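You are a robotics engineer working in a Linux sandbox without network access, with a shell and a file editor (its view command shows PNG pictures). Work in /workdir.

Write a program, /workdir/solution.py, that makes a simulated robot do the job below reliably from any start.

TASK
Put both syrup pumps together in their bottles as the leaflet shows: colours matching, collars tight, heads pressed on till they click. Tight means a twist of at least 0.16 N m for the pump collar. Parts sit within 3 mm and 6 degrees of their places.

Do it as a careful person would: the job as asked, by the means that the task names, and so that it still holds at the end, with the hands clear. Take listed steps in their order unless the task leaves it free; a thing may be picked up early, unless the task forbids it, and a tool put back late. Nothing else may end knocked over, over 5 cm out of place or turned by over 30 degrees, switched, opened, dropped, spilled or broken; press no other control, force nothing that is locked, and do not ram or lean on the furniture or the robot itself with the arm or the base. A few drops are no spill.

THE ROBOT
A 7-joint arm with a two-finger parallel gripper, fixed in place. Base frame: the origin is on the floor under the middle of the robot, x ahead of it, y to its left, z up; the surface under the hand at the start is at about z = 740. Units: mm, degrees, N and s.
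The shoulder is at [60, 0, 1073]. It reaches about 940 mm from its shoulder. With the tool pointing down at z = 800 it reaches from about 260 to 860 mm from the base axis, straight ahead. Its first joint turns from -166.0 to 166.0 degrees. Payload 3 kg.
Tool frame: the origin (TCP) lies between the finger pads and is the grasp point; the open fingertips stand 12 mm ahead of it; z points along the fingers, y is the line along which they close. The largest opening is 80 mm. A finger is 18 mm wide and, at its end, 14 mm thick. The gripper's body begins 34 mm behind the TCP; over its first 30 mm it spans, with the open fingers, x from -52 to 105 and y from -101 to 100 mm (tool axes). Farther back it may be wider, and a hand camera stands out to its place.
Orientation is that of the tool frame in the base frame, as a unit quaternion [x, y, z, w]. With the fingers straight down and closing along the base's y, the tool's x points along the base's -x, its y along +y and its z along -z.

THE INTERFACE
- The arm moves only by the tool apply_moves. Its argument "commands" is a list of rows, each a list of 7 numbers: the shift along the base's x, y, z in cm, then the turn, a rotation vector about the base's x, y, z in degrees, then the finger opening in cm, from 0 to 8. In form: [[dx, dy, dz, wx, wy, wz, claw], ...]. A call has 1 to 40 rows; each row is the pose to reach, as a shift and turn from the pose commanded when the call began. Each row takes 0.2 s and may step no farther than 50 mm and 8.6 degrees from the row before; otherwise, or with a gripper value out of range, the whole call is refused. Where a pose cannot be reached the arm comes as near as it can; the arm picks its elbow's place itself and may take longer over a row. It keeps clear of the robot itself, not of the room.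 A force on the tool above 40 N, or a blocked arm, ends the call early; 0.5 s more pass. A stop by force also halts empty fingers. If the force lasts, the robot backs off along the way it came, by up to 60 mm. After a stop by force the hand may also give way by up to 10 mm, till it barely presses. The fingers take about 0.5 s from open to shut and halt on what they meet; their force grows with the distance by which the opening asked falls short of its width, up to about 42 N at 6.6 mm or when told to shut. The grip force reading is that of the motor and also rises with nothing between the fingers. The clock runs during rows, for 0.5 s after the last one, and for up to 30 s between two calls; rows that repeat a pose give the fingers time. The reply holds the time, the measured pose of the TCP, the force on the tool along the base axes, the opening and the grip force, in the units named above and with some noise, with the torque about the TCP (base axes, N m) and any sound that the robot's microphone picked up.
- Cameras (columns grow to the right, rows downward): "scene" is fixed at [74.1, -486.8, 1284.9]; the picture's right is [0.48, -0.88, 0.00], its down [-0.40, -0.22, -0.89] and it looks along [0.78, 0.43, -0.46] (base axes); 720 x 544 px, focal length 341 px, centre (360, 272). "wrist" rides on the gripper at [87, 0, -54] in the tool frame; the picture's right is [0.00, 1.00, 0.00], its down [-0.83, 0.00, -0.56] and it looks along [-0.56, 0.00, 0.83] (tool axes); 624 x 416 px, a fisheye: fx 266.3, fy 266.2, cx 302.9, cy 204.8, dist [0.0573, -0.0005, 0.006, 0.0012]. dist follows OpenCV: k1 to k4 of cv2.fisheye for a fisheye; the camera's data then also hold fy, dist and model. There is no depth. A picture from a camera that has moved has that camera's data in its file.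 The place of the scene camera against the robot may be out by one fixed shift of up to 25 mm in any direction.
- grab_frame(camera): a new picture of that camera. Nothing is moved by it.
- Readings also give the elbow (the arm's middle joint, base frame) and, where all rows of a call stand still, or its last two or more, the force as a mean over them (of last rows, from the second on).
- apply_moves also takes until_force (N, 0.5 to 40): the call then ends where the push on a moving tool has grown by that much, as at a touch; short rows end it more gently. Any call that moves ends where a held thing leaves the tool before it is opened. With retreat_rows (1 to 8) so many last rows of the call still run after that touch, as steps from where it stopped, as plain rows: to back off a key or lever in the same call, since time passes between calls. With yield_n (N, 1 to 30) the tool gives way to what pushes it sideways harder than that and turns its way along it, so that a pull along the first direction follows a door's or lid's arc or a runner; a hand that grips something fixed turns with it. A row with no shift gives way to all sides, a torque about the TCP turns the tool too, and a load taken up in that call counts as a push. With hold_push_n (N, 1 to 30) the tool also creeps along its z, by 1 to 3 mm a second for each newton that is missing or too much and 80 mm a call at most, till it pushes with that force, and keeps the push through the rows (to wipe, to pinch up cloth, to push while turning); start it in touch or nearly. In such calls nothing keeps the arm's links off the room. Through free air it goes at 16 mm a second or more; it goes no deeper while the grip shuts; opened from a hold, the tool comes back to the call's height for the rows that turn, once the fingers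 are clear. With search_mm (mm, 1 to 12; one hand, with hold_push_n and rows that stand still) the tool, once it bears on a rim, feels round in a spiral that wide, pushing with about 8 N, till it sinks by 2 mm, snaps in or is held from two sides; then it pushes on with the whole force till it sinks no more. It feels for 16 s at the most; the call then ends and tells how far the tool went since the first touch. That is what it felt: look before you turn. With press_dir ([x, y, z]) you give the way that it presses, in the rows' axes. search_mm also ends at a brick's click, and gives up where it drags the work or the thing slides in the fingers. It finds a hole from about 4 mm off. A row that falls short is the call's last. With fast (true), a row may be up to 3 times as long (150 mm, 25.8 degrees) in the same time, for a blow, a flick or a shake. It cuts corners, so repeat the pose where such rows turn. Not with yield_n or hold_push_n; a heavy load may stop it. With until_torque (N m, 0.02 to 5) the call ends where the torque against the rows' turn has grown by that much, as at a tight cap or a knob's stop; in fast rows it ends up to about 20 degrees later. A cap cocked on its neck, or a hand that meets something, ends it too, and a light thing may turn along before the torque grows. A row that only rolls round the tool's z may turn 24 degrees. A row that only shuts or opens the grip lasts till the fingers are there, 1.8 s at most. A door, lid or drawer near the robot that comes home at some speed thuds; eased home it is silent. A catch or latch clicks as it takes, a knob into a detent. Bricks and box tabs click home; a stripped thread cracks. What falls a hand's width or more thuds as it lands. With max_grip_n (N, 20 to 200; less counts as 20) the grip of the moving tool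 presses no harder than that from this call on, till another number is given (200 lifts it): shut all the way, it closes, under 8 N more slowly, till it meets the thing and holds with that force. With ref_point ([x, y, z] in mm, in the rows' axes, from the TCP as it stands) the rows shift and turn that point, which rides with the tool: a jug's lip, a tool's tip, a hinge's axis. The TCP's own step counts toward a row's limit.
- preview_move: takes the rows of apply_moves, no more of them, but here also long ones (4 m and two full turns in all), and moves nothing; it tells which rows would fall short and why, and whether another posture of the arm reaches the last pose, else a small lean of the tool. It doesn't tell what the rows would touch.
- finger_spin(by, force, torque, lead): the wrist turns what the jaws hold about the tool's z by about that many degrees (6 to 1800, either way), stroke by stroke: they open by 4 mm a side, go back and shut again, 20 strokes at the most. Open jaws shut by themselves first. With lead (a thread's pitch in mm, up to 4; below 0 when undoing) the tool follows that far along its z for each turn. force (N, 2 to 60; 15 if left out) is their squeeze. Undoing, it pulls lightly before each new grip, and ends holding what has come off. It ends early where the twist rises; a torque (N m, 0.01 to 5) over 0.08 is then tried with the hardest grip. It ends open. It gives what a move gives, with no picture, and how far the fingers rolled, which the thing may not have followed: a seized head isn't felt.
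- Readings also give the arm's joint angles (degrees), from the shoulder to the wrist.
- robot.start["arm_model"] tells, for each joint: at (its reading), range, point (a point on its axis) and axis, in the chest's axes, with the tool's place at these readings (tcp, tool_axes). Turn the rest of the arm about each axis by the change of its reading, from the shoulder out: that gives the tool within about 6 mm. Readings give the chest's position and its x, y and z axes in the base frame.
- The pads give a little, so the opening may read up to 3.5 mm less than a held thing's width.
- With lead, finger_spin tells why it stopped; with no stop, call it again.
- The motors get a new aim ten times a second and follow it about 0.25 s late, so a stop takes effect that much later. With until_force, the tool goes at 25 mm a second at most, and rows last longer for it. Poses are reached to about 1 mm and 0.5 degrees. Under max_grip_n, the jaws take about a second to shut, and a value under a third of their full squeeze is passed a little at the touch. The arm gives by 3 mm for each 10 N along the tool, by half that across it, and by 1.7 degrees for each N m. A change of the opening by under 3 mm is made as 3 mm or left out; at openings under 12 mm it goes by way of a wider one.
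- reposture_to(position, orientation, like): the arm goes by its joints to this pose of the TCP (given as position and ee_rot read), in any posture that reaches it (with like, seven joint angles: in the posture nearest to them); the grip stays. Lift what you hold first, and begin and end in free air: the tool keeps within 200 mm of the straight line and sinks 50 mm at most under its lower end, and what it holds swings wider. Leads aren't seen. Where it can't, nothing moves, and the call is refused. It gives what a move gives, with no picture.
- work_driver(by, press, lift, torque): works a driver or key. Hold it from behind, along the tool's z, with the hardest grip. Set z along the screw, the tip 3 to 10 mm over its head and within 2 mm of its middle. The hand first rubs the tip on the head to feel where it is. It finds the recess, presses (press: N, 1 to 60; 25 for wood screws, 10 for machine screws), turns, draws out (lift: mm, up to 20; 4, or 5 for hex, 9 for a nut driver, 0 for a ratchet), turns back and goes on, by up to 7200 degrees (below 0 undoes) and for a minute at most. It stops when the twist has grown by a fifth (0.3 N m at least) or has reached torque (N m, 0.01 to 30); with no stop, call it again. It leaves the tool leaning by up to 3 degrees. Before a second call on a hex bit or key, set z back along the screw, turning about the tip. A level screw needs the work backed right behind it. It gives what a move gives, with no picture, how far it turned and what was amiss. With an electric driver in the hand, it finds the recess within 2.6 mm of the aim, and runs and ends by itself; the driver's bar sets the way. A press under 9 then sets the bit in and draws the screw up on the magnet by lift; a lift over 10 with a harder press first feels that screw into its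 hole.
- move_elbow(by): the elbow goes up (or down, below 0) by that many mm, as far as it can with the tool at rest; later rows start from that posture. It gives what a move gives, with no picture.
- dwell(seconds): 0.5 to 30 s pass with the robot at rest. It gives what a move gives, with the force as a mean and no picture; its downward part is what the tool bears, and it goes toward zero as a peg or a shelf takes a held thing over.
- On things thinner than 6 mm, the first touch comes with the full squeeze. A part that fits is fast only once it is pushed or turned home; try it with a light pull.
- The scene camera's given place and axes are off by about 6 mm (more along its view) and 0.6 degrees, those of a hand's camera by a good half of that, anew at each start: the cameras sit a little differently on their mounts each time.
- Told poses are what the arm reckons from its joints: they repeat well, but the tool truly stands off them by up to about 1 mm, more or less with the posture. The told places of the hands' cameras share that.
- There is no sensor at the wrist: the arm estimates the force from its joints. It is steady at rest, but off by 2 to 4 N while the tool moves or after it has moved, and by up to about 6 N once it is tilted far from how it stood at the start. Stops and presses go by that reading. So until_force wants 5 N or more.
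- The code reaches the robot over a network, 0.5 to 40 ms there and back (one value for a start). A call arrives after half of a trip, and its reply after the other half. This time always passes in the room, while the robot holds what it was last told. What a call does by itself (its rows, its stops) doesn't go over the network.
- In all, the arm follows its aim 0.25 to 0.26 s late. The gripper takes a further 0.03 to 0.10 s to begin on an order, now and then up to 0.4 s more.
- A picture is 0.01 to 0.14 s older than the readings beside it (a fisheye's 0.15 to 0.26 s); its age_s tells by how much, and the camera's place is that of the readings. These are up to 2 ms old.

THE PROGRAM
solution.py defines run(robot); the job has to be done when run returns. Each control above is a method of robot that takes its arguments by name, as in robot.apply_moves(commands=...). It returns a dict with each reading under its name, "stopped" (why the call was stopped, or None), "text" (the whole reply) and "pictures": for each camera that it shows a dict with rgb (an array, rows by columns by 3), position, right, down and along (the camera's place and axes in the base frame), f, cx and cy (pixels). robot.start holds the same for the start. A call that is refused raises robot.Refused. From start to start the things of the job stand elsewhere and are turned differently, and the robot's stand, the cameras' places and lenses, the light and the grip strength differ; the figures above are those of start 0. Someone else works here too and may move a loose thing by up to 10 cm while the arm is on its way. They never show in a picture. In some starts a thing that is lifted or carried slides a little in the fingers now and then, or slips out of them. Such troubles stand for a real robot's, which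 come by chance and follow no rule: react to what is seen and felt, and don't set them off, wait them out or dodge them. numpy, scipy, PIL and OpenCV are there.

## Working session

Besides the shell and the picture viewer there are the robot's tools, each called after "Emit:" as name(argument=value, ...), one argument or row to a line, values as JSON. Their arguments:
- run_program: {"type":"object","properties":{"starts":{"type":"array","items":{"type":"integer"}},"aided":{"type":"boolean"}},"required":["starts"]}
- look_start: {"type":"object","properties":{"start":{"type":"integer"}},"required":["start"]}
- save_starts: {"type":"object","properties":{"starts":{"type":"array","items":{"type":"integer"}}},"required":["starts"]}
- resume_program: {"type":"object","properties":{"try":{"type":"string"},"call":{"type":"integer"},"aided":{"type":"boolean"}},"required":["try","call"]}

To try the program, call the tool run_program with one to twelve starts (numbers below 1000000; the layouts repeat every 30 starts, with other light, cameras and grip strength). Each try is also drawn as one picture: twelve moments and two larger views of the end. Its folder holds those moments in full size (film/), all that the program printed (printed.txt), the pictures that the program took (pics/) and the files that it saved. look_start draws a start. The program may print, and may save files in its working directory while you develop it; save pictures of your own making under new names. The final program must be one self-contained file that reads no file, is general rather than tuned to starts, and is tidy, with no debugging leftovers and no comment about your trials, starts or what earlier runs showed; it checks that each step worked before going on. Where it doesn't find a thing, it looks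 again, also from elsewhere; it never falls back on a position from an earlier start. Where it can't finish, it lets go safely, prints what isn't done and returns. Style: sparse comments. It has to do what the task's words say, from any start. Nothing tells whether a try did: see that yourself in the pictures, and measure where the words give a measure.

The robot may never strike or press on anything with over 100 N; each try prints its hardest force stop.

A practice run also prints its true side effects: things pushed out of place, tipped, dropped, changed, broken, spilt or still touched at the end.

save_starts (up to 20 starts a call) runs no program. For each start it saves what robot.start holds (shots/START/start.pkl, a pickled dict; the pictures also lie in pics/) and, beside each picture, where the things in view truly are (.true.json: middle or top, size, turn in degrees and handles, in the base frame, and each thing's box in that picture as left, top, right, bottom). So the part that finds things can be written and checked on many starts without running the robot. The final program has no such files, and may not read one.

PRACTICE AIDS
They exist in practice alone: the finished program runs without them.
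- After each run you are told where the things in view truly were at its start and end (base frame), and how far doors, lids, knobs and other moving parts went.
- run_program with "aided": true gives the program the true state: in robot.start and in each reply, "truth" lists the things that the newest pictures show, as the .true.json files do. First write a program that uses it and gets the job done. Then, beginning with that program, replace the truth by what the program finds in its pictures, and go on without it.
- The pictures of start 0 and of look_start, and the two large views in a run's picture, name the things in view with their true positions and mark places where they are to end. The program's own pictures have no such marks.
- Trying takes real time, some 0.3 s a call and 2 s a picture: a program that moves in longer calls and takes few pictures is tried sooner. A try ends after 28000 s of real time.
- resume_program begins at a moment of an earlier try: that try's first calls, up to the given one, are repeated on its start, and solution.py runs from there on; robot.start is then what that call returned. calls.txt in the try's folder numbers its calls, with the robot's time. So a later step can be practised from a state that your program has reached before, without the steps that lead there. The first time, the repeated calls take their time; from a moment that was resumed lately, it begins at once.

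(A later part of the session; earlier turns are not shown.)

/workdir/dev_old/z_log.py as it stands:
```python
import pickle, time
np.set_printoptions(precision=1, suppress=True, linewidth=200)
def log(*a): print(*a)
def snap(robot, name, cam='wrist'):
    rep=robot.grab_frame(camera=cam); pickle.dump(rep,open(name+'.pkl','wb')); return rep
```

```bash
cd /workdir && cat dev/d_view.py dev/d_wfind.py
```

```text
# ---------------------------------------------------------------- pictures

def disc(size):
    return cv2.getStructuringElement(cv2.MORPH_ELLIPSE, (size, size))


def ramp(x, low, high):
    return np.clip((x - low) / (high - low), 0, 1)


def cue_of(thing):
    """The map in which a thing stands out."""
    return thing.colour or {"spring": "wire"}.get(thing.kind, "pale")


class View:
    """A picture of the hand camera. All views share the mount's error and the white balance."""

    def __init__(self, picture, pos, rot, width, mount, gains):
        self.lens, self.rgb, self.mount, self.gains = picture, picture["rgb"], mount, gains
        self.axes = np.array([picture["right"], picture["down"], picture["along"]]).T
        self.pos, self.rot, self.width, self.maps = pos, rot, width, {}

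    @property
    def eye(self):
        return self.pos + self.rot @ (CAMERA + self.mount[:3])

    def bend(self, angle):
        k, t = self.lens["dist"], angle * angle
        return angle * (1 + t * (k[0] + t * (k[1] + t * (k[2] + t * k[3]))))

    def project(self, points):
        x, y, z = np.moveaxis((points - self.eye) @ (self.axes @ turn(self.mount[3:])), -1, 0)
        r = np.hypot(x, y) + 1e-9
        scale = self.bend(np.minimum(np.arctan2(r, z), 1.6)) / r
        return np.stack([self.lens["f"] * scale * x + self.lens["cx"],
                         self.lens["fy"] * scale * y + self.lens["cy"]], -1)

    def rays(self):
        """The sight line of every second pixel."""
        v, u = np.mgrid[0.5:self.rgb.shape[0]:2, 0.5:self.rgb.shape[1]:2]
        x, y = (u - self.lens["cx"]) / self.lens["f"], (v - self.lens["cy"]) / self.lens["fy"]
        r, table = np.hypot(x, y) + 1e-9, np.linspace(0, 1.5, 60)
        angle = np.interp(r, self.bend(table), table)
        rays = np.stack([np.sin(angle) * x / r, np.sin(angle) * y / r, np.cos(angle)], -1)
        return rays @ (self.axes @ turn(self.mount[3:])).T

    def clear(self, things=(), leaflet=None):
        """The pixels that show neither the hand nor one of the things."""
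        rays, eye = self.rays(), self.eye
        free = rays @ self.axes[:, 2] > 0.52
        centres, halves = hand_boxes(self.width, camera=False)
        start, inverse = (eye - self.pos) @ self.rot, (1 / (rays @ self.rot + 1e-9)).astype(np.float32)
        for low, high in zip(centres - halves - start, centres + halves - start):
            a, b = inverse * low.astype(np.float32), inverse * high.astype(np.float32)
            free &= np.maximum(np.minimum(a, b).max(-1), 0) >= np.maximum(a, b).min(-1)
        for thing in things:
            sight = thing.middle - eye
            near = rays @ sight > np.sqrt(max(sight @ sight - 85 ** 2, 0))
            free[near] &= ~thing.blocks(eye, eye + 100 * rays[near], 1.5 + norm(sight) / 150, 99)
        free = np.kron(free, np.ones((2, 2), np.uint8))
        if leaflet is not None:
            edge = leaflet_edges(leaflet, 6)[0]
            cv2.fillPoly(free, [self.project(edge).astype(np.int32)], 0)
        return cv2.erode(free, disc(5), borderValue=0) > 0

    def map(self, name):
        if name not in self.maps:
            self.maps[name] = self.make_map(name).astype(np.float32)
        return self.maps[name]

    def make_map(self, name):
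        if name == "open":
            return self.clear()
        if name == "light":
            return np.log(self.rgb.mean(2) + 25)
        rgb = cv2.GaussianBlur(self.rgb.astype(np.float32), (0, 0), 0.7)
        if name == "lab":
            return cv2.cvtColor(rgb / 255, cv2.COLOR_RGB2Lab)
        if name == "wire":
            light = np.log(rgb + 25)
            fine = cv2.morphologyEx(light, cv2.MORPH_CLOSE, disc(9)) - cv2.morphologyEx(light, cv2.MORPH_OPEN, disc(9))
            fine = cv2.morphologyEx(cv2.morphologyEx(fine.mean(2), cv2.MORPH_CLOSE, disc(3)), cv2.MORPH_OPEN, disc(7))
            return ramp(fine, 0.04, 0.3)
        r, g, b = np.moveaxis(rgb * self.gains, -1, 0)
        if name == "pale":
            return np.log(np.minimum(np.minimum(r, g), b) + 20) / 0.3
        red = ramp((r - g) / (r + g + 14), 0.22, 0.42)
        return {"red": red,
                "green": ramp((g - np.maximum(r, b)) / (g + np.maximum(r, b) + 14), 0.08, 0.24),
                "blue": ramp((b - r) / (b + r + 14), 0.12, 0.28),
                "wood": ramp((r - b) / (r + b + 14), 0.05, 0.18) * (1 - red)}[name]

    def masked(self, name, things=(), leaflet=None):
        """A map with blanks where the hand or the things are."""
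        return np.where(self.clear(things, leaflet), self.map(name), np.nan).astype(np.float32)


def pick(image, pixels):
    u, v = np.moveaxis(np.rint(pixels).astype(int), -1, 0)
    return image[np.clip(v, 0, image.shape[0] - 1), np.clip(u, 0, image.shape[1] - 1)]


def leaflet_edges(slab, spare=0):
    """Points round the leaflet's face, and the outward direction at each."""
    corners = slab.at(np.array([93, 93, -58, -58, 93]), (210 + spare) * np.array([-1, 1, 1, -1, -1]),
                      np.array([745 - spare, 745 - spare, 1003 + spare, 1003 + spare, 745 - spare]))
    points = np.vstack([np.linspace(a, b, 17)[:-1] for a, b in zip(corners, corners[1:])])
    return points, np.repeat(unit(np.roll(np.diff(corners, axis=0), 1, 0)), 16, 0)


class Match:
    """The edges in a picture that lie nearest to a thing's contour."""

    def __init__(self, view, thing, others, reach):
        eye = view.eye
        step = max(1.5, norm(thing.middle - eye) / 110)
        local, normals, shown, outline = (a[0] for a in thing.shape.contour(((eye - thing.pos) @ thing.rot)[None], step))
        by_cue = thing.kind == "spring" or (reach > 4 and thing.colour)
        points = local @ thing.rot.T + thing.pos
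        self.full = (outline if by_cue else shown).sum()
        keep = (outline if by_cue else shown) & (pick(view.map("open"), view.project(points)) > 0)
        for other in others:
            if norm(np.cross(unit(thing.middle - eye), other.middle - eye)) < 150:
                keep &= ~other.blocks(eye, points + 3 * unit(eye - points), 0.8)
        self.view, self.local, self.outline, points = view, local[keep], outline[keep], points[keep]
        self.count = len(points)
        if not self.count:
            return
        pixels = view.project(points)
        across = view.project(points + normals[keep] @ thing.rot.T) - pixels
        self.normals, window = unit(across), max(1.6, reach * np.median(norm(across)))
        s = np.arange(-int(2 * window) - 8, int(2 * window) + 9) / 2
        u, v = np.moveaxis(pixels[:, None] + s[:, None] * self.normals[:, None], -1, 0).astype(np.float32)
        profile = cv2.remap(view.map(cue_of(thing) if by_cue else "lab"), u, v, cv2.INTER_CUBIC)
        if by_cue:
            slope = -22 * ndimage.gaussian_filter1d(profile, 4, 1, order=1) * 4
        else:
            slope = norm(ndimage.gaussian_filter1d(profile, 0.9, 1, order=1)) * 2
        peak = (slope[:, 1:-1] >= slope[:, :-2]) & (slope[:, 1:-1] > slope[:, 2:]) & (np.abs(s[1:-1]) <= window)
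        worth = peak * np.sqrt(np.maximum(slope[:, 1:-1], 0)) * np.exp(-0.7 * (s[1:-1] / window) ** 2)
        k, rows = worth.argmax(1) + 1, np.arange(len(points))
        before, top, after = (slope[rows, k + d] for d in (-1, 0, 1))
        self.offset = s[k] + np.clip(0.25 * (before - after) / np.minimum(before - 2 * top + after, -1e-6), -0.25, 0.25)
        self.weight = ramp(top, 1.0, 5.0) * (worth.max(1) > 0)
        self.targets = pixels + self.offset[:, None] * self.normals
        self.scatter = max(0.5, window / 4, 1.2 * (thing.kind == "spring"))

    def miss(self, thing):
        pixels = self.view.project(self.local @ thing.rot.T + thing.pos)
        return ((pixels - self.targets) * self.normals).sum(1)


def fit(views, model, spread, others=(), reaches=(6, 4, 2.5, 1.5, 1)):
    """Fits model(x), a list of things, to the pictures; x is expected within its spread of zero."""
    spread, x = np.array(spread, float), np.zeros(len(spread))
    for reach in reaches:
        things = model(x)
        matches = [(i, Match(view, thing, [t for t in (*things, *others) if t is not thing], reach))
                   for i, thing in enumerate(things) for view in views]
        matches = [(i, m) for i, m in matches if m.count]
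        if not matches:
            break

        def miss(x):
            moved = model(x)
            return np.concatenate([m.miss(moved[i]) for i, m in matches])

        now = miss(x)
        weight, outline, scatter = (np.concatenate([getattr(m, name) * np.ones(m.count) for _, m in matches])
                                    for name in ("weight", "outline", "scatter"))
        # the last unknown is how far a bright outline bleeds
        jac = np.column_stack([(miss(x + 0.01 * step) - now) / 0.01 for step in np.diag(spread)] + [0.6 * outline])
        start, change = np.append(x / np.maximum(spread, 1e-9), 0), np.zeros(len(x) + 1)
        for _ in range(6):
            w = weight / (1 + ((now + jac @ change) / scatter) ** 2) / (5 * scatter ** 2)
            change = -np.linalg.solve(jac.T * w @ jac + np.eye(len(change)), jac.T * w @ now + start)
        x = x + spread * change[:-1]
    return model(x)


def adjust(thing, views, shifts, turns, others=(), axes=np.eye(3), pivot=None, **options):
    """The thing's pose, free by about so many mm along the axes and degrees about them."""
    pivot = thing.middle if pivot is None else pivot
    return fit(views, lambda x: [thing.carried(axes @ x[:3], turn(axes @ x[3:]), pivot)], [*shifts, *turns],
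               others, **options)[0]


def support(things, views, others=()):
    """The share of the things' contours that the pictures bear out, and the share that could show."""
    matches = [Match(view, thing, [t for t in (*things, *others) if t is not thing], 2.5)
               for thing in things for view in views]
    good = sum((m.weight * (np.abs(m.offset) < 2 * m.scatter - 0.3)).sum() for m in matches if m.count)
    count = sum(m.count for m in matches)
    return good / (count + 5), count / (sum(m.full for m in matches) + 1e-9)


# ---------------------------------------------------------------- finding

def blur(image, size):
    """A Gaussian blur that passes over blanks."""
    known = np.isfinite(image).astype(np.float32)
    return cv2.GaussianBlur(np.nan_to_num(image), (0, 0), size) / (cv2.GaussianBlur(known, (0, 0), size) + 1e-6)


def from_above(views, images, centre, half, step, heights, spot=None):
    """The images merged into one plan of a square; with a spot size, only spots that large remain."""
    across = np.arange(-half, half + 1, step, dtype=float)
    points = np.stack(np.meshgrid(centre[0] + across, centre[1] + across, indexing="ij"), -1)
    total, count = 0, 1e-3
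    for (view, image), z in itertools.product(zip(views, images), heights):
        layer = np.dstack([points, np.full(points.shape[:2], z)])
        value, distance = pick(image, view.project(layer)), norm(layer - view.eye)
        weight = np.isfinite(value) * ramp((view.eye[2] - z) / distance, 0.3, 0.6) * 300 / distance / len(heights)
        if spot:
            value = np.clip(blur(value, spot / step) - blur(value, 3.5 * spot / step), -0.3, 0.7)
        total, count = total + weight * np.nan_to_num(value), count + weight
    return points, (total / (count + 0.15)).astype(np.float32)


def best_placing(points, plans, templates, yaws):
    """Where and how turned the templates, lists of offsets and weights, gather most from the plans."""
    step, best = points[1, 0, 0] - points[0, 0, 0], (-np.inf, None, None)
    for yaw in yaws:
        score = 0
        for plan, (offsets, weights) in zip(plans, templates):
            cells = np.rint((offsets @ about_z(yaw).T)[:, :2] / step).astype(int)
            size = np.abs(cells).max()
            kernel = np.zeros((2 * size + 1,) * 2, np.float32)
            np.add.at(kernel, tuple((cells + size).T), weights)
            score = score + cv2.filter2D(plan, -1, kernel, borderType=cv2.BORDER_CONSTANT)
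        if score.max() > best[0]:
            best = (score.max(), points.reshape(-1, 2)[score.argmax()], yaw)
    return best


def find_stand(views, centre, half):
    plans = [from_above(views, [v.masked(colour) for v in views], centre, half, 5, (822,))
             for colour in ("red", "green")]
    ring = level(np.arange(0, 360, 15.0))
    templates = [(np.vstack([r * ring for r in (20, 32, 62)]) + [side, 0, 0], np.repeat([1, 1, -1], 24) / 96)
                 for side in (-62, 62)]
    score, centre, yaw = best_placing(plans[0][0], [p for _, p in plans], templates, np.arange(0, 360, 4.0))
    log("stand", score, centre, yaw)
    return fit_stand(views, bottles_at(centre, yaw), 12) if score > 0.5 else None


def stand_pose(bottles):
    return (bottles[0].pos + bottles[1].pos)[:2] / 2, heading(bottles[1].pos - bottles[0].pos)


def fit_stand(views, bottles, reach):
    centre, yaw = stand_pose(bottles)
    return fit(views, lambda x: bottles_at(centre + x[:2], yaw + x[2]), (reach, reach, reach / 2),
               reaches=reach * np.array([1, 0.7, 0.5, 0.4]))


def calibrate(views, bottles):
    """Finds the camera's mount together with the bottles."""
    (centre, yaw), mount = stand_pose(bottles), views[0].mount

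    def model(x):
        mount[:] = x[:6]
        return bottles_at(centre + x[6:8], yaw + x[8])

    bottles = fit(views, model, (6, 6, 6, 0.4, 0.4, 0.4, 8, 8, 4), reaches=(14, 10, 7, 5, 4, 3, 2, 1.5, 1, 1))
    for view in views:
        view.maps.clear()
    return bottles


def find_slab(views, cue, top, centre):
    points, plan = from_above(views, [v.masked(cue) for v in views], centre, 600, 5, (top,))
    bands = [Slab((0, 0), 0, (300 + 2 * d, 280 + 2 * d), 0).rim(10) for d in (-40, -14, -5, 5, 14)]
    weights = np.concatenate([np.full(len(b), w / len(b) / 3) for b, w in zip(bands, (1, 1, 1, -1, -1))])
    score, centre, yaw = best_placing(points, [plan], [(np.vstack(bands), weights)], np.arange(0, 180, 2.0))
    log("slab", cue, score, centre, yaw)
    return Slab(centre, yaw, (300, 280), top) if score > 0.35 else None


def fit_board(views, rough, turns=(0, 90, 180, 270)):
    """The board's exact place and its way round, by the holders on it."""
    found = []
    for yaw in rough.yaw + np.array(turns):
        fixed = fit(views, lambda x: holders(Slab(rough.centre[:2] + x[:2], yaw + x[2], (300, 280), BOARD)), (6, 6, 2),
                    reaches=(10, 7, 5, 3, 2))
        found.append((support(fixed, views)[0], len(found), fixed))
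    log("board", [round(f[0], 2) for f in found])
    share, _, fixed = max(found)
    yaw = heading(fixed[0].pos - fixed[4].pos)
    centre = (fixed[0].pos + fixed[1].pos) / 2 - 80 * level(yaw)
    return Slab(centre, yaw, (300, 280), BOARD) if share > 0.35 else None


def find_leaflet(views, board, stand):
    """The leaflet stands behind the work, on the side of the board's tubes."""
    slopes = []
    for view in views:
        light = cv2.GaussianBlur(view.map("pale"), (0, 0), 1.2)
        slope = np.dstack([cv2.Sobel(light, -1, 1, 0), cv2.Sobel(light, -1, 0, 1)]) / 8
        slopes.append(slope / (norm(slope)[..., None] + 0.08) * view.map("open")[..., None])
    centre = board.at(270.0, (np.append(stand, 0) - board.centre) @ level(board.yaw + 90), 0.0)
    yaw, score = board.yaw + 180, 0
    for half, step, swing in ((150, 5, 8), (8, 2, 2)):
        shifts = np.stack(grid(*[np.arange(-half, half + 1.0, step)] * 2, [0.0]), 1)
        found = []
        for a in yaw + np.linspace(-swing, swing, 9):
            points, outward = (v[16::2] for v in leaflet_edges(Slab(centre, a, (193, 420), 1005)))
            total, count = 0, 10
            for view, slope in zip(views, slopes):
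                along = view.project(points + np.cross(outward, np.cross(outward[0], outward[8]))) - view.project(points)
                pixels = view.project(points + shifts[:, None])
                total = total + np.abs((pick(slope, pixels) * (unit(along)[:, ::-1] * [1, -1])).sum(-1)).sum(1)
                count = count + pick(view.map("open"), pixels).sum(1)
            found.append(((total / count).max(), a, (total / count).argmax()))
        score, yaw, i = max(found)
        centre = centre + shifts[i]
    log("leaflet", score)
    return Slab(centre, yaw, (193, 420), 1005) if score > 0.3 else None


# size of the spot that a part makes, its height on the axis, and its axis' height when it lies
SPOTS = {"barrel": (8, -18, 13.5), "spring": (5, 15, 7.7), "plunger": (5, 22, 7.2), "collar": (12, 16.5, 21.5),
         "head": (10, 12, 17)}


def resting(room, kind, colour, place):
    """The ways in which a part may rest at a place, each as a list of poses."""
    _, height, lift = SPOTS[kind]
    ground = np.array([*place[:2], room.floor(place)])
    yaws = np.arange(0, 180 if kind == "spring" else 360, 6.0 if kind == "barrel" else 15.0)
    ways = [[Thing(kind, ground + lift * UP - height * level(a), about_z(a) @ about_y(90), colour) for a in yaws]]
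    if kind != "barrel":
        ways.append([Thing(kind, ground, about_z(a), colour) for a in (yaws if kind == "head" else [0.0])])
    return ways


def search(views, images, poses, shifts):
    """Scores of the poses, each with its own shifts, by how much the part stands out along its outline."""
    pos, rot, shape = np.array([p.pos for p in poses]), np.array([p.rot for p in poses]), poses[0].shape
    middle = np.array([p.middle for p in poses])[:, None]
    total, count = 0, 0
    for view, image in zip(views, images):
        local, normals, _, outline = shape.contour(((view.eye - pos)[:, None] @ rot)[:, 0], 5.0)
        distance = norm(middle[0, 0] - view.eye)
        moves = (view.project(middle + shifts) - view.project(middle))[:, :, None]
        inner, outer = (pick(image, view.project((local + d * normals) @ rot.transpose(0, 2, 1) + pos[:, None])[:, None]
                             + moves) for d in (-2.8, 2.2 + distance / 300))
        contrast = np.clip(inner - outer, -0.5, 1)
        weight = outline[:, None] / outline.sum(1)[:, None, None] * 300 / distance
        total = total + (weight * np.nan_to_num(contrast)).sum(2)
        count = count + (weight * np.isfinite(contrast)).sum(2)
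    return total / (count + 0.4)


def best_pose(views, images, poses):
    kind = poses[0].kind
    along, across = grid(np.arange(-28.0, 29, 4) if kind == "barrel" else np.arange(-12.0, 13, 3), np.arange(-12.0, 13, 3))
    yaws = np.array([heading(p.axis) for p in poses])[:, None]
    shifts = along[:, None] * level(yaws) + across[:, None] * level(yaws + 90)
    scores = search(views, images, poses, shifts)
    i, j = np.unravel_index(scores.argmax(), scores.shape)
    part = poses[i].carried(shifts[i, j], np.eye(3))
    swings = [(0, 0)] if abs(part.axis[2]) > 0.7 else zip(*grid((-4, 0, 4), (-7, 0, 7)))
    poses = [part.carried(0, about_z(a) @ turn(b * part.rot[:, 1]), part.at(SPOTS[kind][1])) for a, b in swings]
    shifts = np.stack(grid(*[np.arange(-4.5, 5, 1.5)] * 2, [-6.0, -3, 0, 3] if len(views) > 1 else [0.0]), 1)
    scores = search(views, images, poses, np.tile(shifts, (len(poses), 1, 1))) - np.abs(shifts[:, 2]) / 300
    i, j = np.unravel_index(scores.argmax(), scores.shape)
    return scores[i, j], poses[i].carried(shifts[j], np.eye(3))


def settle(room, part, views, others):
    """The exact pose of a part that rests on the table."""
    if abs(part.axis[2]) < 0.95:
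        return adjust(part, views, (5, 5, 3), (5, 5, 5), others, pivot=part.at(SPOTS[part.kind][1]))
    spin = (0, 0, 8 * (part.kind == "head"))
    part = adjust(part, views, (5, 5, 4 * (len(views) > 1)), spin, others)
    drops = room.floor(part.pos + 4 * level(np.arange(0, 360, 45.0))) - part.skin()[:, 2].min()
    return adjust(part.carried(drops[np.abs(drops).argmin()] * UP, np.eye(3)), views, (3, 3, 0), spin, others,
                  reaches=(3, 2, 1))


def coils(view, spring):
    """How clearly a picture shows stripes of the spring's pitch on it."""
    side = heading((view.eye - spring.pos) @ spring.rot)
    a, h = np.meshgrid(side + np.arange(-60, 61, 12.0), np.arange(1, 29.1, 0.5), indexing="ij")
    pixels = view.project((7 * level(a) + h[..., None] * UP) @ spring.rot.T + spring.pos).astype(np.float32)
    light = cv2.remap(view.map("light"), pixels[..., 0], pixels[..., 1], cv2.INTER_CUBIC)
    light -= ndimage.gaussian_filter1d(light, 4, 1)
    return 1.4 * np.abs((light * np.exp(2j * np.pi * h / 4.5)).mean(1)).mean() / (light.std() + 0.02)


def nearest_views(views, place, count=5):
    worth = [pick(v.map("open"), v.project(place)) / norm(v.eye - place) for v in views]
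    return [views[i] for i in np.argsort(worth)[::-1][:count] if worth[i] > 0]


class Hunt:
    """The search for one kind of part in some pictures."""

    def __init__(self, room, views, kind, colour, skip=()):
        self.room, self.views, self.kind, self.colour = room, views, kind, colour
        self.others = room.besides(*skip)
        cue = cue_of(Thing(kind, UP, None, colour))
        self.images = {v: v.masked(cue, self.others, room.leaflet) for v in views}

    def places(self, centre, half):
        """Where something like the part shows within a square, the likeliest first."""
        points, plan = from_above(self.views, self.images.values(), centre, half, 4, (754, 766), SPOTS[self.kind][0])
        plan[np.abs(norm(points - self.room.kin.shoulder[:2]) - 600) > 370] = 0
        peaks = (plan == ndimage.maximum_filter(plan, 7)) & (plan > 0.04)
        worth = plan[peaks] / (1 + (norm(points[peaks] - centre[:2]) / 400) ** 2)
        found = []
        for place in points[peaks][np.argsort(-worth)[:10]]:
            score, part = max(self.poses(np.append(place, 760)), key=lambda f: f[0], default=(0, None))
            if score > 0.15:
                found.append((score / (1 + (norm(place - centre[:2]) / 700) ** 2), part.at(SPOTS[self.kind][1])))
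        return [place for _, place in sorted(found, key=lambda f: -f[0])]

    def poses(self, place):
        views = nearest_views(self.views, place)
        return [best_pose(views, [self.images[v] for v in views], poses)
                for poses in resting(self.room, self.kind, self.colour, place) if views]

    def judge(self, place):
        """The part's likeliest pose at a place, and a mark for it: above 1 it is surely there."""
        best, poses = (0, None), self.poses(place)
        for score, part in poses:
            if score > 0.6 * max(s for s, _ in poses):
                views = nearest_views(self.views, part.middle)
                part = settle(self.room, part, views, self.others)
                part.views = views
                mark = score + support([part], views, self.others)[0] + 0.1 * (part.axis[2] > 0.9)
                if self.kind == "spring":
                    mark += np.mean([coils(view, part) for view in views[:2]]) - 0.1
                log("     judge", part, part.middle, part.axis * 10, "%.2f %.2f" % (score, mark))
                best = max(best, (mark, part), key=lambda f: f[0])
        return best
```

```bash
cd /workdir && cat dev/e_plan.py dev/f_job.py dev/z_log.py dev/off.py
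```

```text
# ---------------------------------------------------------------- grasps

# width in the fingers, heights along the axis at which to hold, leans of the tool against the axis
GRIPS = {
    "barrel": (23.6, (-15, -22, -29), range(45, 101, 5)),
    "spring": (15.4, (27,), range(-45, 101, 5)),
    "plunger": (11.0, (42,), range(-45, 101, 5)),
    "collar": (43.0, (35,), range(-35, 36, 5)),
    "head": (34.0, (18,), range(-35, 36, 5)),
}
# height of a part's origin: at home, where it may first catch, while its place is looked at, and low enough to let go
PLACES = {
    "barrel": (866, 974, 992, 914),
    "spring": (838, 880, 896, 875),
    "plunger": (868, 880, 896, 875),
    "collar": (854, 887, 945, 863),
    "head": (906, 918, 936, 915),
}
RUN_IN = 40.0


class Grasp:
    def __init__(self, pos, rot, opening=80.0, cost=0.0):
        self.pos, self.rot, self.opening, self.cost = pos, rot, opening, cost

    def holds(self, part):
        """The part's pose in the tool frame."""
        return part.carried(-self.pos, self.rot.T, self.pos)


def posture_cost(room, pos, rot, now=None):
    q, spare = room.kin.solve(pos, rot)
    gap = room.arm_gap(q)
    cost = np.maximum(0, 20 - spare) / 4 + np.maximum(0, 45 - gap) / 10
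    if now is not None:
        cost += np.abs(q - now).max(1) / 150
    return np.where((spare > 3) & (gap > 8), cost, np.inf)


def hidden_share(part, eyes, others):
    """How much of the part each eye finds hidden, or set against other things."""
    points = part.skin()[::len(part.shape.skin) // 12]
    hidden, crowded = np.zeros((2, len(eyes), len(points)), bool)
    for other in others:
        if norm(other.middle - part.middle) < 170:
            hidden |= other.blocks(eyes[:, None], points, 1)
            crowded |= other.blocks(eyes[:, None], points, 3, 9)
    return hidden.mean(1) + 0.3 * crowded.mean(1)


def placings(room, held, bottle, now=None):
    """Tool poses that set the held part upright into a bottle, with their costs."""
    yaws = heading(bottle.rot[:, 0]) + (np.zeros(1) if held.kind == "head" else np.arange(0, 360, 15.0))
    rot = about_z(yaws) @ held.rot.T
    _, _, high, low = PLACES[held.kind]
    pos = np.array([*bottle.pos[:2], low - 8]) - rot @ held.pos
    cost = posture_cost(room, pos, rot, now) + posture_cost(room, pos + (high - low + 8) * UP, rot) / 2
    ok = np.isfinite(cost)
    if ok.any():
        opening, stack = GRIPS[held.kind][0] + 14, room.stacks[bottle.colour][1:]
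        gap = room.hand_gap(pos[ok], rot[ok], opening, skip=stack, fingers=False)
        cost[ok] += np.where(gap < 2, np.inf, (30 - gap) / 10)
    return rot, cost


def approaches(part):
    """Tool poses round a part, with their leans and with costs for awkwardness."""
    _, heights, leans = GRIPS[part.kind]
    if part.kind == "head":
        spins = np.array([0.0, 180.0])
    elif abs(part.axis[2]) < 0.7:
        spins = heading(UP @ part.rot) + np.add.outer([0, 180], np.arange(-24.0, 25, 8)).ravel()
    else:
        spins = np.arange(0.0, 360, 10)
    spin, lean, height = grid(spins, np.array(leans, float), heights)
    rot = part.rot @ about_z(spin) @ about_y(-lean) @ DOWN
    tilt, roll = angle_between(rot[:, :, 2], -UP), np.abs(rot[:, 2, 1])
    cost = tilt / 25 + 12 * roll + (heights[0] - height) / 7 + np.abs(lean) / 12
    keep = (tilt < 51) & (roll < 0.45)
    return part.at(height)[keep], rot[keep], lean[keep], cost[keep]


def best_grasp(room, part, bottle, now, skip=()):
    """The grasp that best suits both the taking and, given a bottle, the placing."""
    pos, rot, lean, cost = approaches(part)
    if not len(pos):
        return None
    skip, best, place_costs = [part, *skip], Grasp(None, None, cost=np.inf), {}
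    cost += 4 * hidden_share(part, pos + rot @ (CAMERA - RUN_IN * UP), room.besides(*skip))
    order = np.argsort(cost)
    for batch in np.array_split(order, len(order) // 60 + 1):
        if cost[batch[0]] >= best.cost:
            break
        cost[batch] += posture_cost(room, pos[batch], rot[batch], now)
        for i, spare in itertools.product(batch[np.argsort(cost[batch])], (9, 6, 3.5)):
            total, opening = cost[i] + (9 - spare) / 2, GRIPS[part.kind][0] + 2 * spare
            if total >= best.cost:
                continue
            rise = max(0, 1.2 - room.height(pos[i][None], rot[i][None], opening)[0])
            grasp = Grasp(pos[i] + rise * unit(UP - rot[i, 2, 1] * rot[i, :, 1]), rot[i], opening)
            way = grasp.pos + np.vstack([np.outer([0, -13, -26, -RUN_IN], rot[i, :, 2]), np.outer([20, 45, 70], UP)])
            rots = np.tile(rot[i], (len(way), 1, 1))
            gap = room.hand_gap(way, rots, opening, skip=skip, far=10).min()
            total += (10 - gap) / 2 + rise / 4
            if gap < 1 or rise > 10.5 or total >= best.cost:
                continue
            key = (lean[i], part.kind == "head" and rot[i, :, 1] @ part.rot[:, 1] > 0)
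            if key not in place_costs:
                place_costs[key] = placings(room, grasp.holds(part), bottle)[1].min() if bottle else 0
            grasp.cost, grasp.lean = total + place_costs[key], lean[i]
            if grasp.cost < best.cost and np.isfinite(posture_cost(room, way[[3, 6]], rots[:2])).all():
                best = grasp
    if best.pos is not None: log("  grasp", part, "cost %.1f" % best.cost, "lean", best.lean, "open", best.opening, best.pos, best.rot[:, 2] * 10, best.rot[:, 0] * 10)
    return best if best.pos is not None else None


# ---------------------------------------------------------------- job

ORDER = ("barrel", "spring", "plunger", "collar", "head")
COLOURS = ("red", "green")
WANTED = [("head", "red"), ("head", "green"), ("collar", None), ("barrel", None), ("plunger", "red"),
          ("plunger", "green"), ("spring", None)]


class Scout:
    """Looks about and keeps the room up to date."""

    def __init__(self, arm):
        self.arm, self.room, self.shoulder = arm, arm.room, arm.kin.shoulder * [1, 1, 0]
        self.mount, self.gains = np.zeros(6), np.ones(3)
        self.last_seen = {}

    def look(self):
        arm = self.arm
        time.sleep(0.15)
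        reply = arm.robot.grab_frame(camera="wrist")
        view = View(reply["pictures"]["wrist"], arm.pos, arm.rot, arm.width, self.mount, self.gains)
        log_view(view, reply)
        return view

    def look_from(self, pos, rot, cost):
        """A list with the picture from the best of some tool poses, empty if none of them can be reached."""
        arm = self.arm
        cost = cost + posture_cost(self.room, pos, rot, arm.q)
        for i in np.argsort(cost)[:min(120, np.isfinite(cost).sum())]:
            pose = pos[i][None], rot[i][None], max(arm.width, arm.opening)
            if self.room.hand_gap(*pose, held=arm.held) > 15 and self.room.height(*pose, arm.held) > 35:
                try:
                    arm.travel(pos[i], rot[i])
                except Unreachable:
                    continue
                return [self.look()]
        return []

    def look_down(self, radius, azimuth):
        """A picture from high over the table."""
        pull, sink = grid([0, 40, 80], [0, 30])
        rot = np.tile(about_z(azimuth) @ about_y(15) @ DOWN, (len(pull), 1, 1))
        eye = self.shoulder + (radius + np.sign(400 - radius) * pull)[:, None] * level(azimuth)
        eye[:, 2] = 1225 - radius / 10 - sink
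        return self.look_from(eye - rot @ CAMERA, rot, (pull + sink) / 20)

    def look_round(self, centre, heights):
        """Pictures to all sides from over a place."""
        out, views = (np.array([*centre[:2], 0]) - self.shoulder), []
        swings = np.array([-95.0, -10, 75, 160])
        for swing, height in zip(swings if self.arm.q[6] > -35 else swings[::-1], heights):
            pull, rise = grid([0, 50, 100, 160, 230], [0, 40, 80, 130])
            pos = self.shoulder + out - pull[:, None] * unit(out) + (height + rise)[:, None] * UP
            rot = np.tile(about_z(heading(out) + swing) @ DOWN, (len(pos), 1, 1))
            views += self.look_from(pos, rot, (pull + rise) / 30)
        return views

    def look_at(self, part, earlier=()):
        """A close picture of a part, from another side than the earlier ones."""
        azimuth, dip, aside, distance = grid(np.arange(0, 360, 20.0), (45.0, 55, 65, 75), (0, -12), (140, 180))
        sight = level(azimuth) * np.cos(np.radians(dip))[:, None] - np.sin(np.radians(dip))[:, None] * UP
        eyes = part.middle - (distance + 25 * (part.kind == "barrel"))[:, None] * sight
        rot = about_z(azimuth) @ about_y(dip + aside - 56) @ DOWN
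        cost = 6 * hidden_share(part, eyes, self.room.besides(part)) + np.abs(dip - 50) / 15 - aside / 30 + distance / 30
        for view in earlier:
            cost += 3 * np.cos(np.radians(azimuth - heading(part.middle - view.eye))) ** 2
        return self.look_from(eyes - rot @ CAMERA, rot, cost)

    def overview(self):
        """Finds the stand, the tray, the board and the leaflet."""
        room, views, bottles = self.room, [], None
        side = 1 if self.arm.q[0] > 0 else -1
        for radius, azimuths in ((250, (35, 0, -35)), (480, (-60, -20, 20, 60))):
            for azimuth in azimuths:
                views += self.look_down(radius, side * azimuth)
            if not room.stacks and views:
                pixels = np.concatenate([view.rgb[view.clear()] for view in views]) + 5.0
                self.gains[:] = np.median(pixels[:, 1:2] / pixels, 0)
            bottles = views and find_stand(views, self.shoulder + [450, 0, 0], 750)
            if bottles:
                break
        else:
            raise Trouble("the bottles are not to be seen")
        centre = stand_pose(bottles)[0]
        for offsets in ((-30, 0, 30), (55, 15, -15, -55)):
            for offset in offsets:
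                views += self.look_down(540, heading(centre - self.shoulder[:2]) + side * offset)
            if not room.stacks:
                bottles = calibrate(views, bottles)
            tray, board = find_slab(views, "blue", TRAY, centre), find_slab(views, "wood", BOARD, centre)
            board = board and fit_board(nearest_views(views, board.at(0, 0, BOARD), 3), board)
            leaflet = board and find_leaflet(views, board, centre)
            if tray and leaflet:
                room.tray, room.leaflet = tray, leaflet
                room.set_board(board)
                room.set_stand(fit_stand(views, bottles, 4))
                return views
        raise Trouble("the tray, the board or the leaflet is not to be seen")

    def survey(self):
        room = self.room
        views = self.overview()
        for _ in range(2):
            near = self.look_round(stand_pose(room.bottles)[0], (920, 960, 920, 960))
            bottles = calibrate(near + nearest_views(views, room.bottles[0].pos, 3), room.bottles)
            log("mount", self.mount * 10, support(bottles, near))
            if len(near) > 2 and support(bottles, near)[0] > 0.5:
                break
            views = self.overview()
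        else:
            raise Trouble("the bottles do not show clearly")
        room.set_stand(bottles)
        for view in views:
            view.maps.clear()
        views = views[-3:] + near + self.look_round(room.board.centre, [900] * 4)
        room.set_board(fit_board(views[-4:], room.board, (0,)) or room.board)
        self.take_stock(views)

    def missing(self, kind, colour):
        known = self.room.things + [self.arm.held] * (self.arm.held is not None)
        return (1 if colour else 2) - sum(t.kind == kind and t.colour == colour for t in known)

    def expected(self, kind, colour):
        slab = self.room.tray if kind in ("collar", "head") else self.room.board
        return self.last_seen.get((kind, colour), slab.centre)

    def take_stock(self, views, wanted=WANTED):
        """Looks in the pictures for the parts that are missing; what is doubtful gets a closer look."""
        for kind, colour in wanted:
            if self.missing(kind, colour) <= 0:
                continue
            hunt, tried = Hunt(self.room, views, kind, colour), []
            for place in hunt.places(self.expected(kind, colour), 500):
                if self.missing(kind, colour) <= 0 or len(tried) >= 4:
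                    break
                if any(norm(t.skin() - place).min() < 8 for t in self.room.loose) or any(norm(p - place) < 20 for p in tried):
                    continue
                mark, part = hunt.judge(place)
                if 0.45 < mark and (mark < 1.25 or kind == "spring"):
                    tried.append(place)
                    mark, part = self.study(part)
                if mark > 0.9:
                    log("found", part, part.middle, part.axis * 10, "%.2f" % mark, truth_of(part))
                    self.room.loose.append(part)

    def study(self, part):
        """A mark for the part and its pose, from two close pictures."""
        self.room.loose.append(part)
        try:
            views = self.look_at(part)
            views += self.look_at(part, views)
        finally:
            self.room.loose.remove(part)
        return Hunt(self.room, views, part.kind, part.colour).judge(part.at(SPOTS[part.kind][1]))

    def forget(self, part):
        self.room.loose = [t for t in self.room.loose if t is not part]
        self.last_seen[part.kind, part.colour] = part.middle

    def parts(self, kind, colour):
        """The loose parts of a kind; if none is known, it is looked for near and far."""
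        room = self.room
        around = [self.expected(kind, colour), None, room.board.centre, room.tray.centre, stand_pose(room.bottles)[0]]
        around += [room.board.at(x, y, 0.0) for x in (-160, 160) for y in (-160, 160)]
        for centre in around:
            found = [t for t in room.loose if t.kind == kind and t.colour == colour]
            if found:
                return found
            views = self.overview() if centre is None else self.look_round(centre, [910] * 4)
            self.take_stock(views, [(kind, colour)])
        raise Lost(f"the {Thing(kind, UP, None, colour)} is not to be found")


class Job:
    def __init__(self, robot):
        self.room = Room(robot.start)
        self.robot, self.arm = robot, Arm(robot, self.room)
        self.scout = Scout(self.arm)
        self.source = None

    def choose(self, kind, colour):
        """The part that is easiest to take for this bottle, and its grasp."""
        room = self.room
        parts = self.scout.parts(kind, colour if kind in ("plunger", "head") else None)
        for skip in ((), room.loose):
            options = [(best_grasp(room, part, room.stacks[colour][0], self.arm.q, skip), part) for part in parts]
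            options = [option for option in options if option[0]]
            if options:
                return min(options, key=lambda option: option[0].cost)
        self.scout.forget(parts[0])
        raise Trouble(f"there is no way to take the {parts[0]}")

    def take(self, part, grasp):
        arm, room = self.arm, self.room
        arm.opening = grasp.opening
        arm.travel(grasp.pos - RUN_IN * grasp.rot[:, 2], grasp.rot)
        view, others = self.scout.look(), room.besides(part)
        share, shown = support([part], [view], others)
        seen = settle(room, part, [view] + part.views[:2], others)
        share, shown = support([seen], [view], others)
        log("  before grasp", seen.middle - part.middle, "%.2f %.2f" % (share, shown), truth_of(seen))
        if shown > 0.3 and share < 0.25:
            self.scout.forget(part)
            raise Trouble(f"the {part} is no longer where it was")
        swing = about_z(wrap(heading(seen.rot[:, 0]) - heading(part.rot[:, 0]))) if part.kind == "head" else \
            about_z(wrap(heading(seen.axis) - heading(part.axis)) * (abs(part.axis[2]) < 0.7))
        height = (grasp.pos - part.pos) @ part.axis
        pos, rot = grasp.pos + (seen.at(height) - part.at(height)) * [1, 1, 0], swing @ grasp.rot
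        arm.line(pos - 30 * rot[:, 2], rot)
        stopped = arm.line(pos, rot, step=4, until_force=8)
        if stopped and norm(arm.pos - pos) > 2.5:
            self.scout.forget(part)
            raise Trouble(f"the fingers met something beside the {part}")
        held = Grasp(arm.pos, arm.rot).holds(seen)
        arm.fingers(0)
        self.scout.forget(part)
        log("  held", held.pos, held.axis * 10, arm.width)
        if abs(arm.width + 1.2 - GRIPS[part.kind][0]) > 2:
            raise Trouble(f"the fingers missed the {part}")
        # the fingers centre the part and square it
        axis = unit(held.axis * [1, 0, 1])
        held = held.carried(0, turn(np.degrees(np.cross(held.axis, axis))), held.at(height))
        arm.held, self.source = held.moved(held.pos * [1, 0, 1]), Grasp(pos, rot, grasp.opening)
        if arm.shift(70 * UP):
            raise Trouble(f"the {part} did not come up freely")

    def see_held(self, view, slack):
        """Measures how the part sits in the fingers."""
        arm = self.arm
        part = arm.held.carried(view.pos, view.rot)
        spin = 4 * (part.kind == "head")
        seen = adjust(part, [view], (slack, 0.2, slack), (0.3, slack, spin + 0.3), axes=view.rot, pivot=view.pos,
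                      reaches=(5, 3, 2, 1.5, 1))
        log("  in hand", (seen.pos - part.pos) @ view.rot, turn_of(view.rot.T @ seen.rot @ part.rot.T @ view.rot), np.round(support([seen], [view]), 2), truth_of(seen))
        arm.held = Grasp(view.pos, view.rot).holds(seen)
        return seen

    def see_stack(self, view, colour, held):
        """Measures where the bottle stands, close up; tells where the next part has to go."""
        room, stack = self.room, self.room.stacks[colour]
        shown = [t for t in stack if t.kind in ("bottle", "barrel", "collar")]
        others = [t for t in room.besides(*shown) if t.kind != "spring"] + [held]
        seen = fit([view], lambda x: [t.carried([*x, 0], np.eye(3)) for t in shown], (1.5, 1.5), others, (4, 2.5, 1.5, 1))
        share, part = support(seen, [view], others)
        log("  stack", seen[0].pos - stack[0].pos, "%.2f %.2f" % (share, part))
        if part > 0.15 and share < 0.3:
            raise Moved("the bottles are no longer where they were")
        return seen[0].pos if part > 0.15 else stack[0].pos

    def tool_for(self, spot, height):
        """The tool pose that holds the part upright over a spot."""
        held, rot = self.arm.held, self.arm.aim[1]
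        rot = turn(np.degrees(np.cross(rot @ held.axis, UP))) @ rot
        return np.array([*spot[:2], height]) - rot @ held.pos, rot

    def held_height(self):
        return (self.arm.pos + self.arm.rot @ self.arm.held.pos)[2]

    def insert(self, colour):
        """Brings the part in the fingers down to where it may be let go, screwed or pressed."""
        arm, room, kind = self.arm, self.room, self.arm.held.kind
        home, catch, high, low = PLACES[kind]
        bottle = room.stacks[colour][0]
        rots, costs = placings(room, arm.held, bottle, arm.q)
        if not np.isfinite(costs.min()):
            raise Trouble(f"the {kind} cannot be brought over the bottle")
        rot = rots[costs.argmin()]
        arm.travel(np.array([*bottle.pos[:2], high]) - rot @ arm.held.pos, rot)
        for attempt in range(3):
            view = self.scout.look()
            spot = self.see_stack(view, colour, self.see_held(view, 1.0))
            if kind == "head":
                spout = heading(arm.aim[1] @ arm.held.rot[:, 0])
                arm.line(arm.aim[0], about_z(wrap(heading(bottle.rot[:, 0]) - spout)) @ arm.aim[1])
            arm.line(*self.tool_for(spot, catch + 5))
            pos, rot = self.tool_for(spot, home - 1)
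            rises = np.arange(0, low - home + 2.0)
            gaps = room.hand_gap(pos + rises[:, None] * UP, np.tile(rot, (len(rises), 1, 1)), arm.width + 12)
            pos += rises[np.flatnonzero(gaps < 2).max(initial=-1) + 1 if gaps[-1] >= 2 else -1] * UP
            if kind == "barrel":
                arm.line(*self.tool_for(spot, 925), step=5, until_force=7)
            if kind != "barrel" or self.held_height() < 927:
                arm.line(pos, rot, step=2, until_force=7)
            log("  lowered to", self.held_height(), arm.force, arm.width)
            if self.held_height() < low:
                return
            arm.line(*self.tool_for(spot, high), step=15)
        raise Trouble(f"the {kind} does not go in")

    def let_go(self):
        arm = self.arm
        if arm.reply["stopped"]:
            arm.shift(0.6 * UP)
        arm.fingers(min(80, max(arm.width, GRIPS[arm.held.kind][0]) + 12))
        arm.held = None
        arm.shift(-RUN_IN * arm.rot[:, 2])

    def tighten(self):
        arm = self.arm
        for _ in range(5):
            stopped = arm.read(self.robot.finger_spin(by=360, force=20, torque=0.25, lead=3))
            log("  spin", stopped, arm.pos, arm.width, arm.reply["clock"])
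            arm.opening = arm.width
            if stopped and "torque asked" in stopped:
                return
        raise Trouble("the collar does not get tight")

    def press(self):
        arm = self.arm
        for _ in range(8):
            arm.rows([(arm.aim[0] - 1.5 * k * UP, arm.aim[1]) for k in (1, 2, 2)], pressing=True)
            if "snap" in arm.reply["text"] or arm.force[2] > 33:
                break
        log("  pressed", self.held_height(), arm.force, "snap" in arm.reply["text"])
        arm.rows([(arm.pos + 0.3 * UP, arm.aim[1])] * 2)

    def check(self, part, colour):
        """Looks whether the part sits at home."""
        arm, room = self.arm, self.room
        yaws = heading(-arm.rot[:, 0]) + np.arange(0, 360, 30.0)
        pos = np.tile([*part.pos[:2], max(part.skin()[:, 2].max(), 880) + 38], (len(yaws), 1))
        views = self.scout.look_from(pos, about_z(yaws) @ DOWN, 0)
        others = [t for t in room.besides(part) if t.kind != "spring"]
        tilt = 2 * (part.kind == "plunger")
        seen = adjust(part, views, (0.3, 0.3, 4), (tilt, tilt, 6 * (part.kind == "head")), others, pivot=part.pos)
        log("  check", part, seen.pos - part.pos, turn_of(seen.rot @ part.rot.T), np.round(support([seen], views, others), 2), truth_of(seen))

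    def fit(self, kind, colour):
        arm, room = self.arm, self.room
        grasp, part = self.choose(kind, colour)
        self.take(part, grasp)
        self.insert(colour)
        bottle = room.stacks[colour][0]
        if kind == "collar":
            self.tighten()
        if kind == "head":
            self.press()
        self.let_go()
        part = Thing(kind, [*bottle.pos[:2], PLACES[kind][0]], bottle.rot, part.colour)
        room.stacks[colour].append(part)
        self.check(part, colour)

    def recover(self):
        arm = self.arm
        if arm.held is not None and arm.width > 3:
            arm.shift(40 * UP)
            arm.travel(self.source.pos + 40 * UP, self.source.rot)
            arm.line(self.source.pos, step=3, until_force=7)
            self.let_go()
        else:
            arm.held = None
            arm.fingers(min(80, arm.width + 15))
            arm.shift(-30 * arm.rot[:, 2])

    def work(self):
        self.arm.line([*self.arm.pos[:2], max(self.arm.pos[2], 1130)])
        self.scout.survey()
        for kind, colour in itertools.product(ORDER, COLOURS):
            for attempt in range(4):
                log("##", kind, colour, self.arm.reply["clock"], "call", CALLS[0])
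                try:
                    self.fit(kind, colour)
                    break
                except Lost:
                    raise
                except Trouble as trouble:
                    log("TROUBLE", trouble)
                    self.recover()
            else:
                raise Trouble(f"the {kind} could not be fitted")
        self.arm.shift(60 * UP)


def run(robot):
    log_begin(robot)
    job = Job(robot)
    try:
        job.work()
    except (Trouble, robot.Refused) as trouble:
        print(f"Not done: {trouble}.")


import pickle, traceback, sys
np.set_printoptions(precision=1, suppress=True, linewidth=220)
LOG, VIEWS, TRUTH, CALLS, T0 = [], [], [], [0], time.time()
def log(*a): LOG.append(' '.join('%.1f' % x if isinstance(x, (float, np.floating)) else str(x) for x in a))
def log_view(view, reply):
    if reply.get('truth') is not None: TRUTH[:] = reply['truth']
    VIEWS.append(dict(pic=view.lens, pos=view.pos, rot=view.rot, width=view.width, truth=list(TRUTH))); log('  view', len(VIEWS) - 1, 'real %.0f' % (time.time() - T0))
def truth_of(p):
    c = p.middle + (15 * p.rot[:, 0] if p.kind == 'head' else 0)
    T = [t for t in TRUTH if p.kind in t['name'] and (p.colour or '') in t['name']]
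    if not T: return ''
    t = min(T, key=lambda t: norm(c - t['centre'])); return 'err %s tilt %s yaw %s' % (c - t['centre'], t['tilt'], t['yaw'])
def log_begin(robot): pass
class Counted:
    def __init__(s, r): s.r = r
    def __getattr__(s, n):
        f = getattr(s.r, n)
        if n in ('start', 'Refused'): return f
        def g(**k):
            CALLS[0] += 1; return f(**k)
        return g
_run = run
def run(robot):
    try: _run(Counted(robot))
    except BaseException:
        log(traceback.format_exc()); print(traceback.format_exc()[-900:])
    open('log.txt', 'w').write('\n'.join(LOG)); pickle.dump(dict(views=dict(enumerate(VIEWS)), start=robot.start), open('data.pkl', 'wb'))
    print('\n'.join(l[:110] for l in LOG if l.startswith('TROUBLE')), 'real %.0f' % (time.time() - T0))
# offline helpers
import pickle,time,sys,json
np.set_printoptions(precision=1, suppress=True, linewidth=200)
def log(*a): print(*a)
def load(run):
    d=pickle.load(open(run+'/data.pkl','rb')); mount=np.zeros(6); gains=np.ones(3)
    V={n:View(v['pic'],v['pos'],v['rot'],v['width'],mount,gains) for n,v in d['views'].items()}
    return d,V,mount,gains
def overlay(view,things,extra=None,mask=None,crop=None,size=380,name=''):
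    im=view.rgb[:,:,::-1].copy()
    if mask is not None: im[~mask]=im[~mask]*0.5+np.array([100,0,60])
    U=[]
    for t in things:
        l,n,sh,ou=(a[0] for a in t.shape.contour(((view.eye-t.pos)@t.rot)[None],2.5))
        U.append(view.project(l[sh]@t.rot.T+t.pos))
    if extra is not None: U.append(view.project(extra))
    M=np.array([[-1.,0,623],[0,-1,415]]); wh=(624,416)
    if crop is not None:
        c=view.project(crop[0]); h=crop[1]*266/norm(crop[0]-view.eye); sc=size/2/h
        M=np.array([[-sc,0,size/2+sc*c[0]],[0,-sc,size/2+sc*c[1]]]); wh=(size,size)
    im=cv2.warpAffine(im,M,wh,flags=cv2.INTER_CUBIC)
    for q in (np.vstack(U)@M[:,:2].T+M[:,2] if U else []):
        if abs(q).max()<2000: cv2.circle(im,(int(q[0]*16),int(q[1]*16)),12,(255,0,255),-1,cv2.LINE_AA,4)
    cv2.putText(im,name,(3,15),0,.5,(0,255,255)); return im
def sheet(ims,nc,f='/workdir/v.jpg'):
    ims=list(ims)
    while len(ims)%nc: ims.append(ims[0]*0)
    cv2.imwrite(f,np.vstack([np.hstack(ims[i:i+nc]) for i in range(0,len(ims),nc)]),[1,90])
```

Emit:
run_program(
  starts=[0],
  aided=true,
)

```text
start 0: the program ran to its end; ended at 216 s after 75 calls; force stops 0; side effects: none; picture: runs/011_start0/film.png
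truly, at the start (base frame, mm): syrup stand middle [650.0, 58.0, 803.0], turned -21.0 degrees; pump barrel middle [549.0, -368.0, 761.0], turned 116.0 degrees; pump spring middle [632.0, -247.0, 764.0], turned -24.0 degrees; red plunger middle [687.0, -160.0, 774.0], turned 178.0 degrees; pump barrel middle [581.0, -288.0, 761.0], turned -145.0 degrees; pump spring middle [522.0, -228.0, 764.0], turned 158.0 degrees; green plunger middle [766.0, -262.0, 774.0], turned -46.0 degrees; pump collar middle [670.0, 280.0, 760.0], turned 90.0 degrees; red pump head middle [555.0, 380.0, 756.0], turned 90.0 degrees; pump collar middle [670.0, 380.0, 760.0], turned 90.0 degrees; green pump head middle [555.0, 280.0, 756.0], turned 90.0 degrees; syrup pump leaflet middle [342.0, 27.0, 873.0], turned 89.0 degrees; pump tray middle [610.0, 330.0, 746.0], turned 90.0 degrees
truly, at the end (base frame, mm): syrup stand middle [650.0, 58.0, 803.0], turned -21.0 degrees; pump barrel middle [549.0, -368.0, 761.0], turned 116.0 degrees; pump spring middle [632.0, -247.0, 764.0], turned -24.0 degrees; red plunger middle [687.0, -160.0, 774.0], turned 178.0 degrees; pump barrel middle [581.0, -288.0, 761.0], turned -145.0 degrees; pump spring middle [522.0, -228.0, 764.0], turned 158.0 degrees; green plunger middle [766.0, -262.0, 774.0], turned -46.0 degrees; pump collar middle [670.0, 280.0, 760.0], turned 90.0 degrees; red pump head middle [555.0, 380.0, 756.0], turned 90.0 degrees; pump collar middle [670.0, 380.0, 760.0], turned 90.0 degrees; green pump head middle [555.0, 280.0, 756.0], turned 90.0 degrees; drying board middle [623.0, -261.0, 782.0], turned 89.0 degrees
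Not done: the barrel could not be fitted.
TROUBLE there is no way to take the barrel
TROUBLE there is no way to take the barrel
TROUBLE there is no way to take the barrel
TROUBLE there is no way to take the barrel real 340
```

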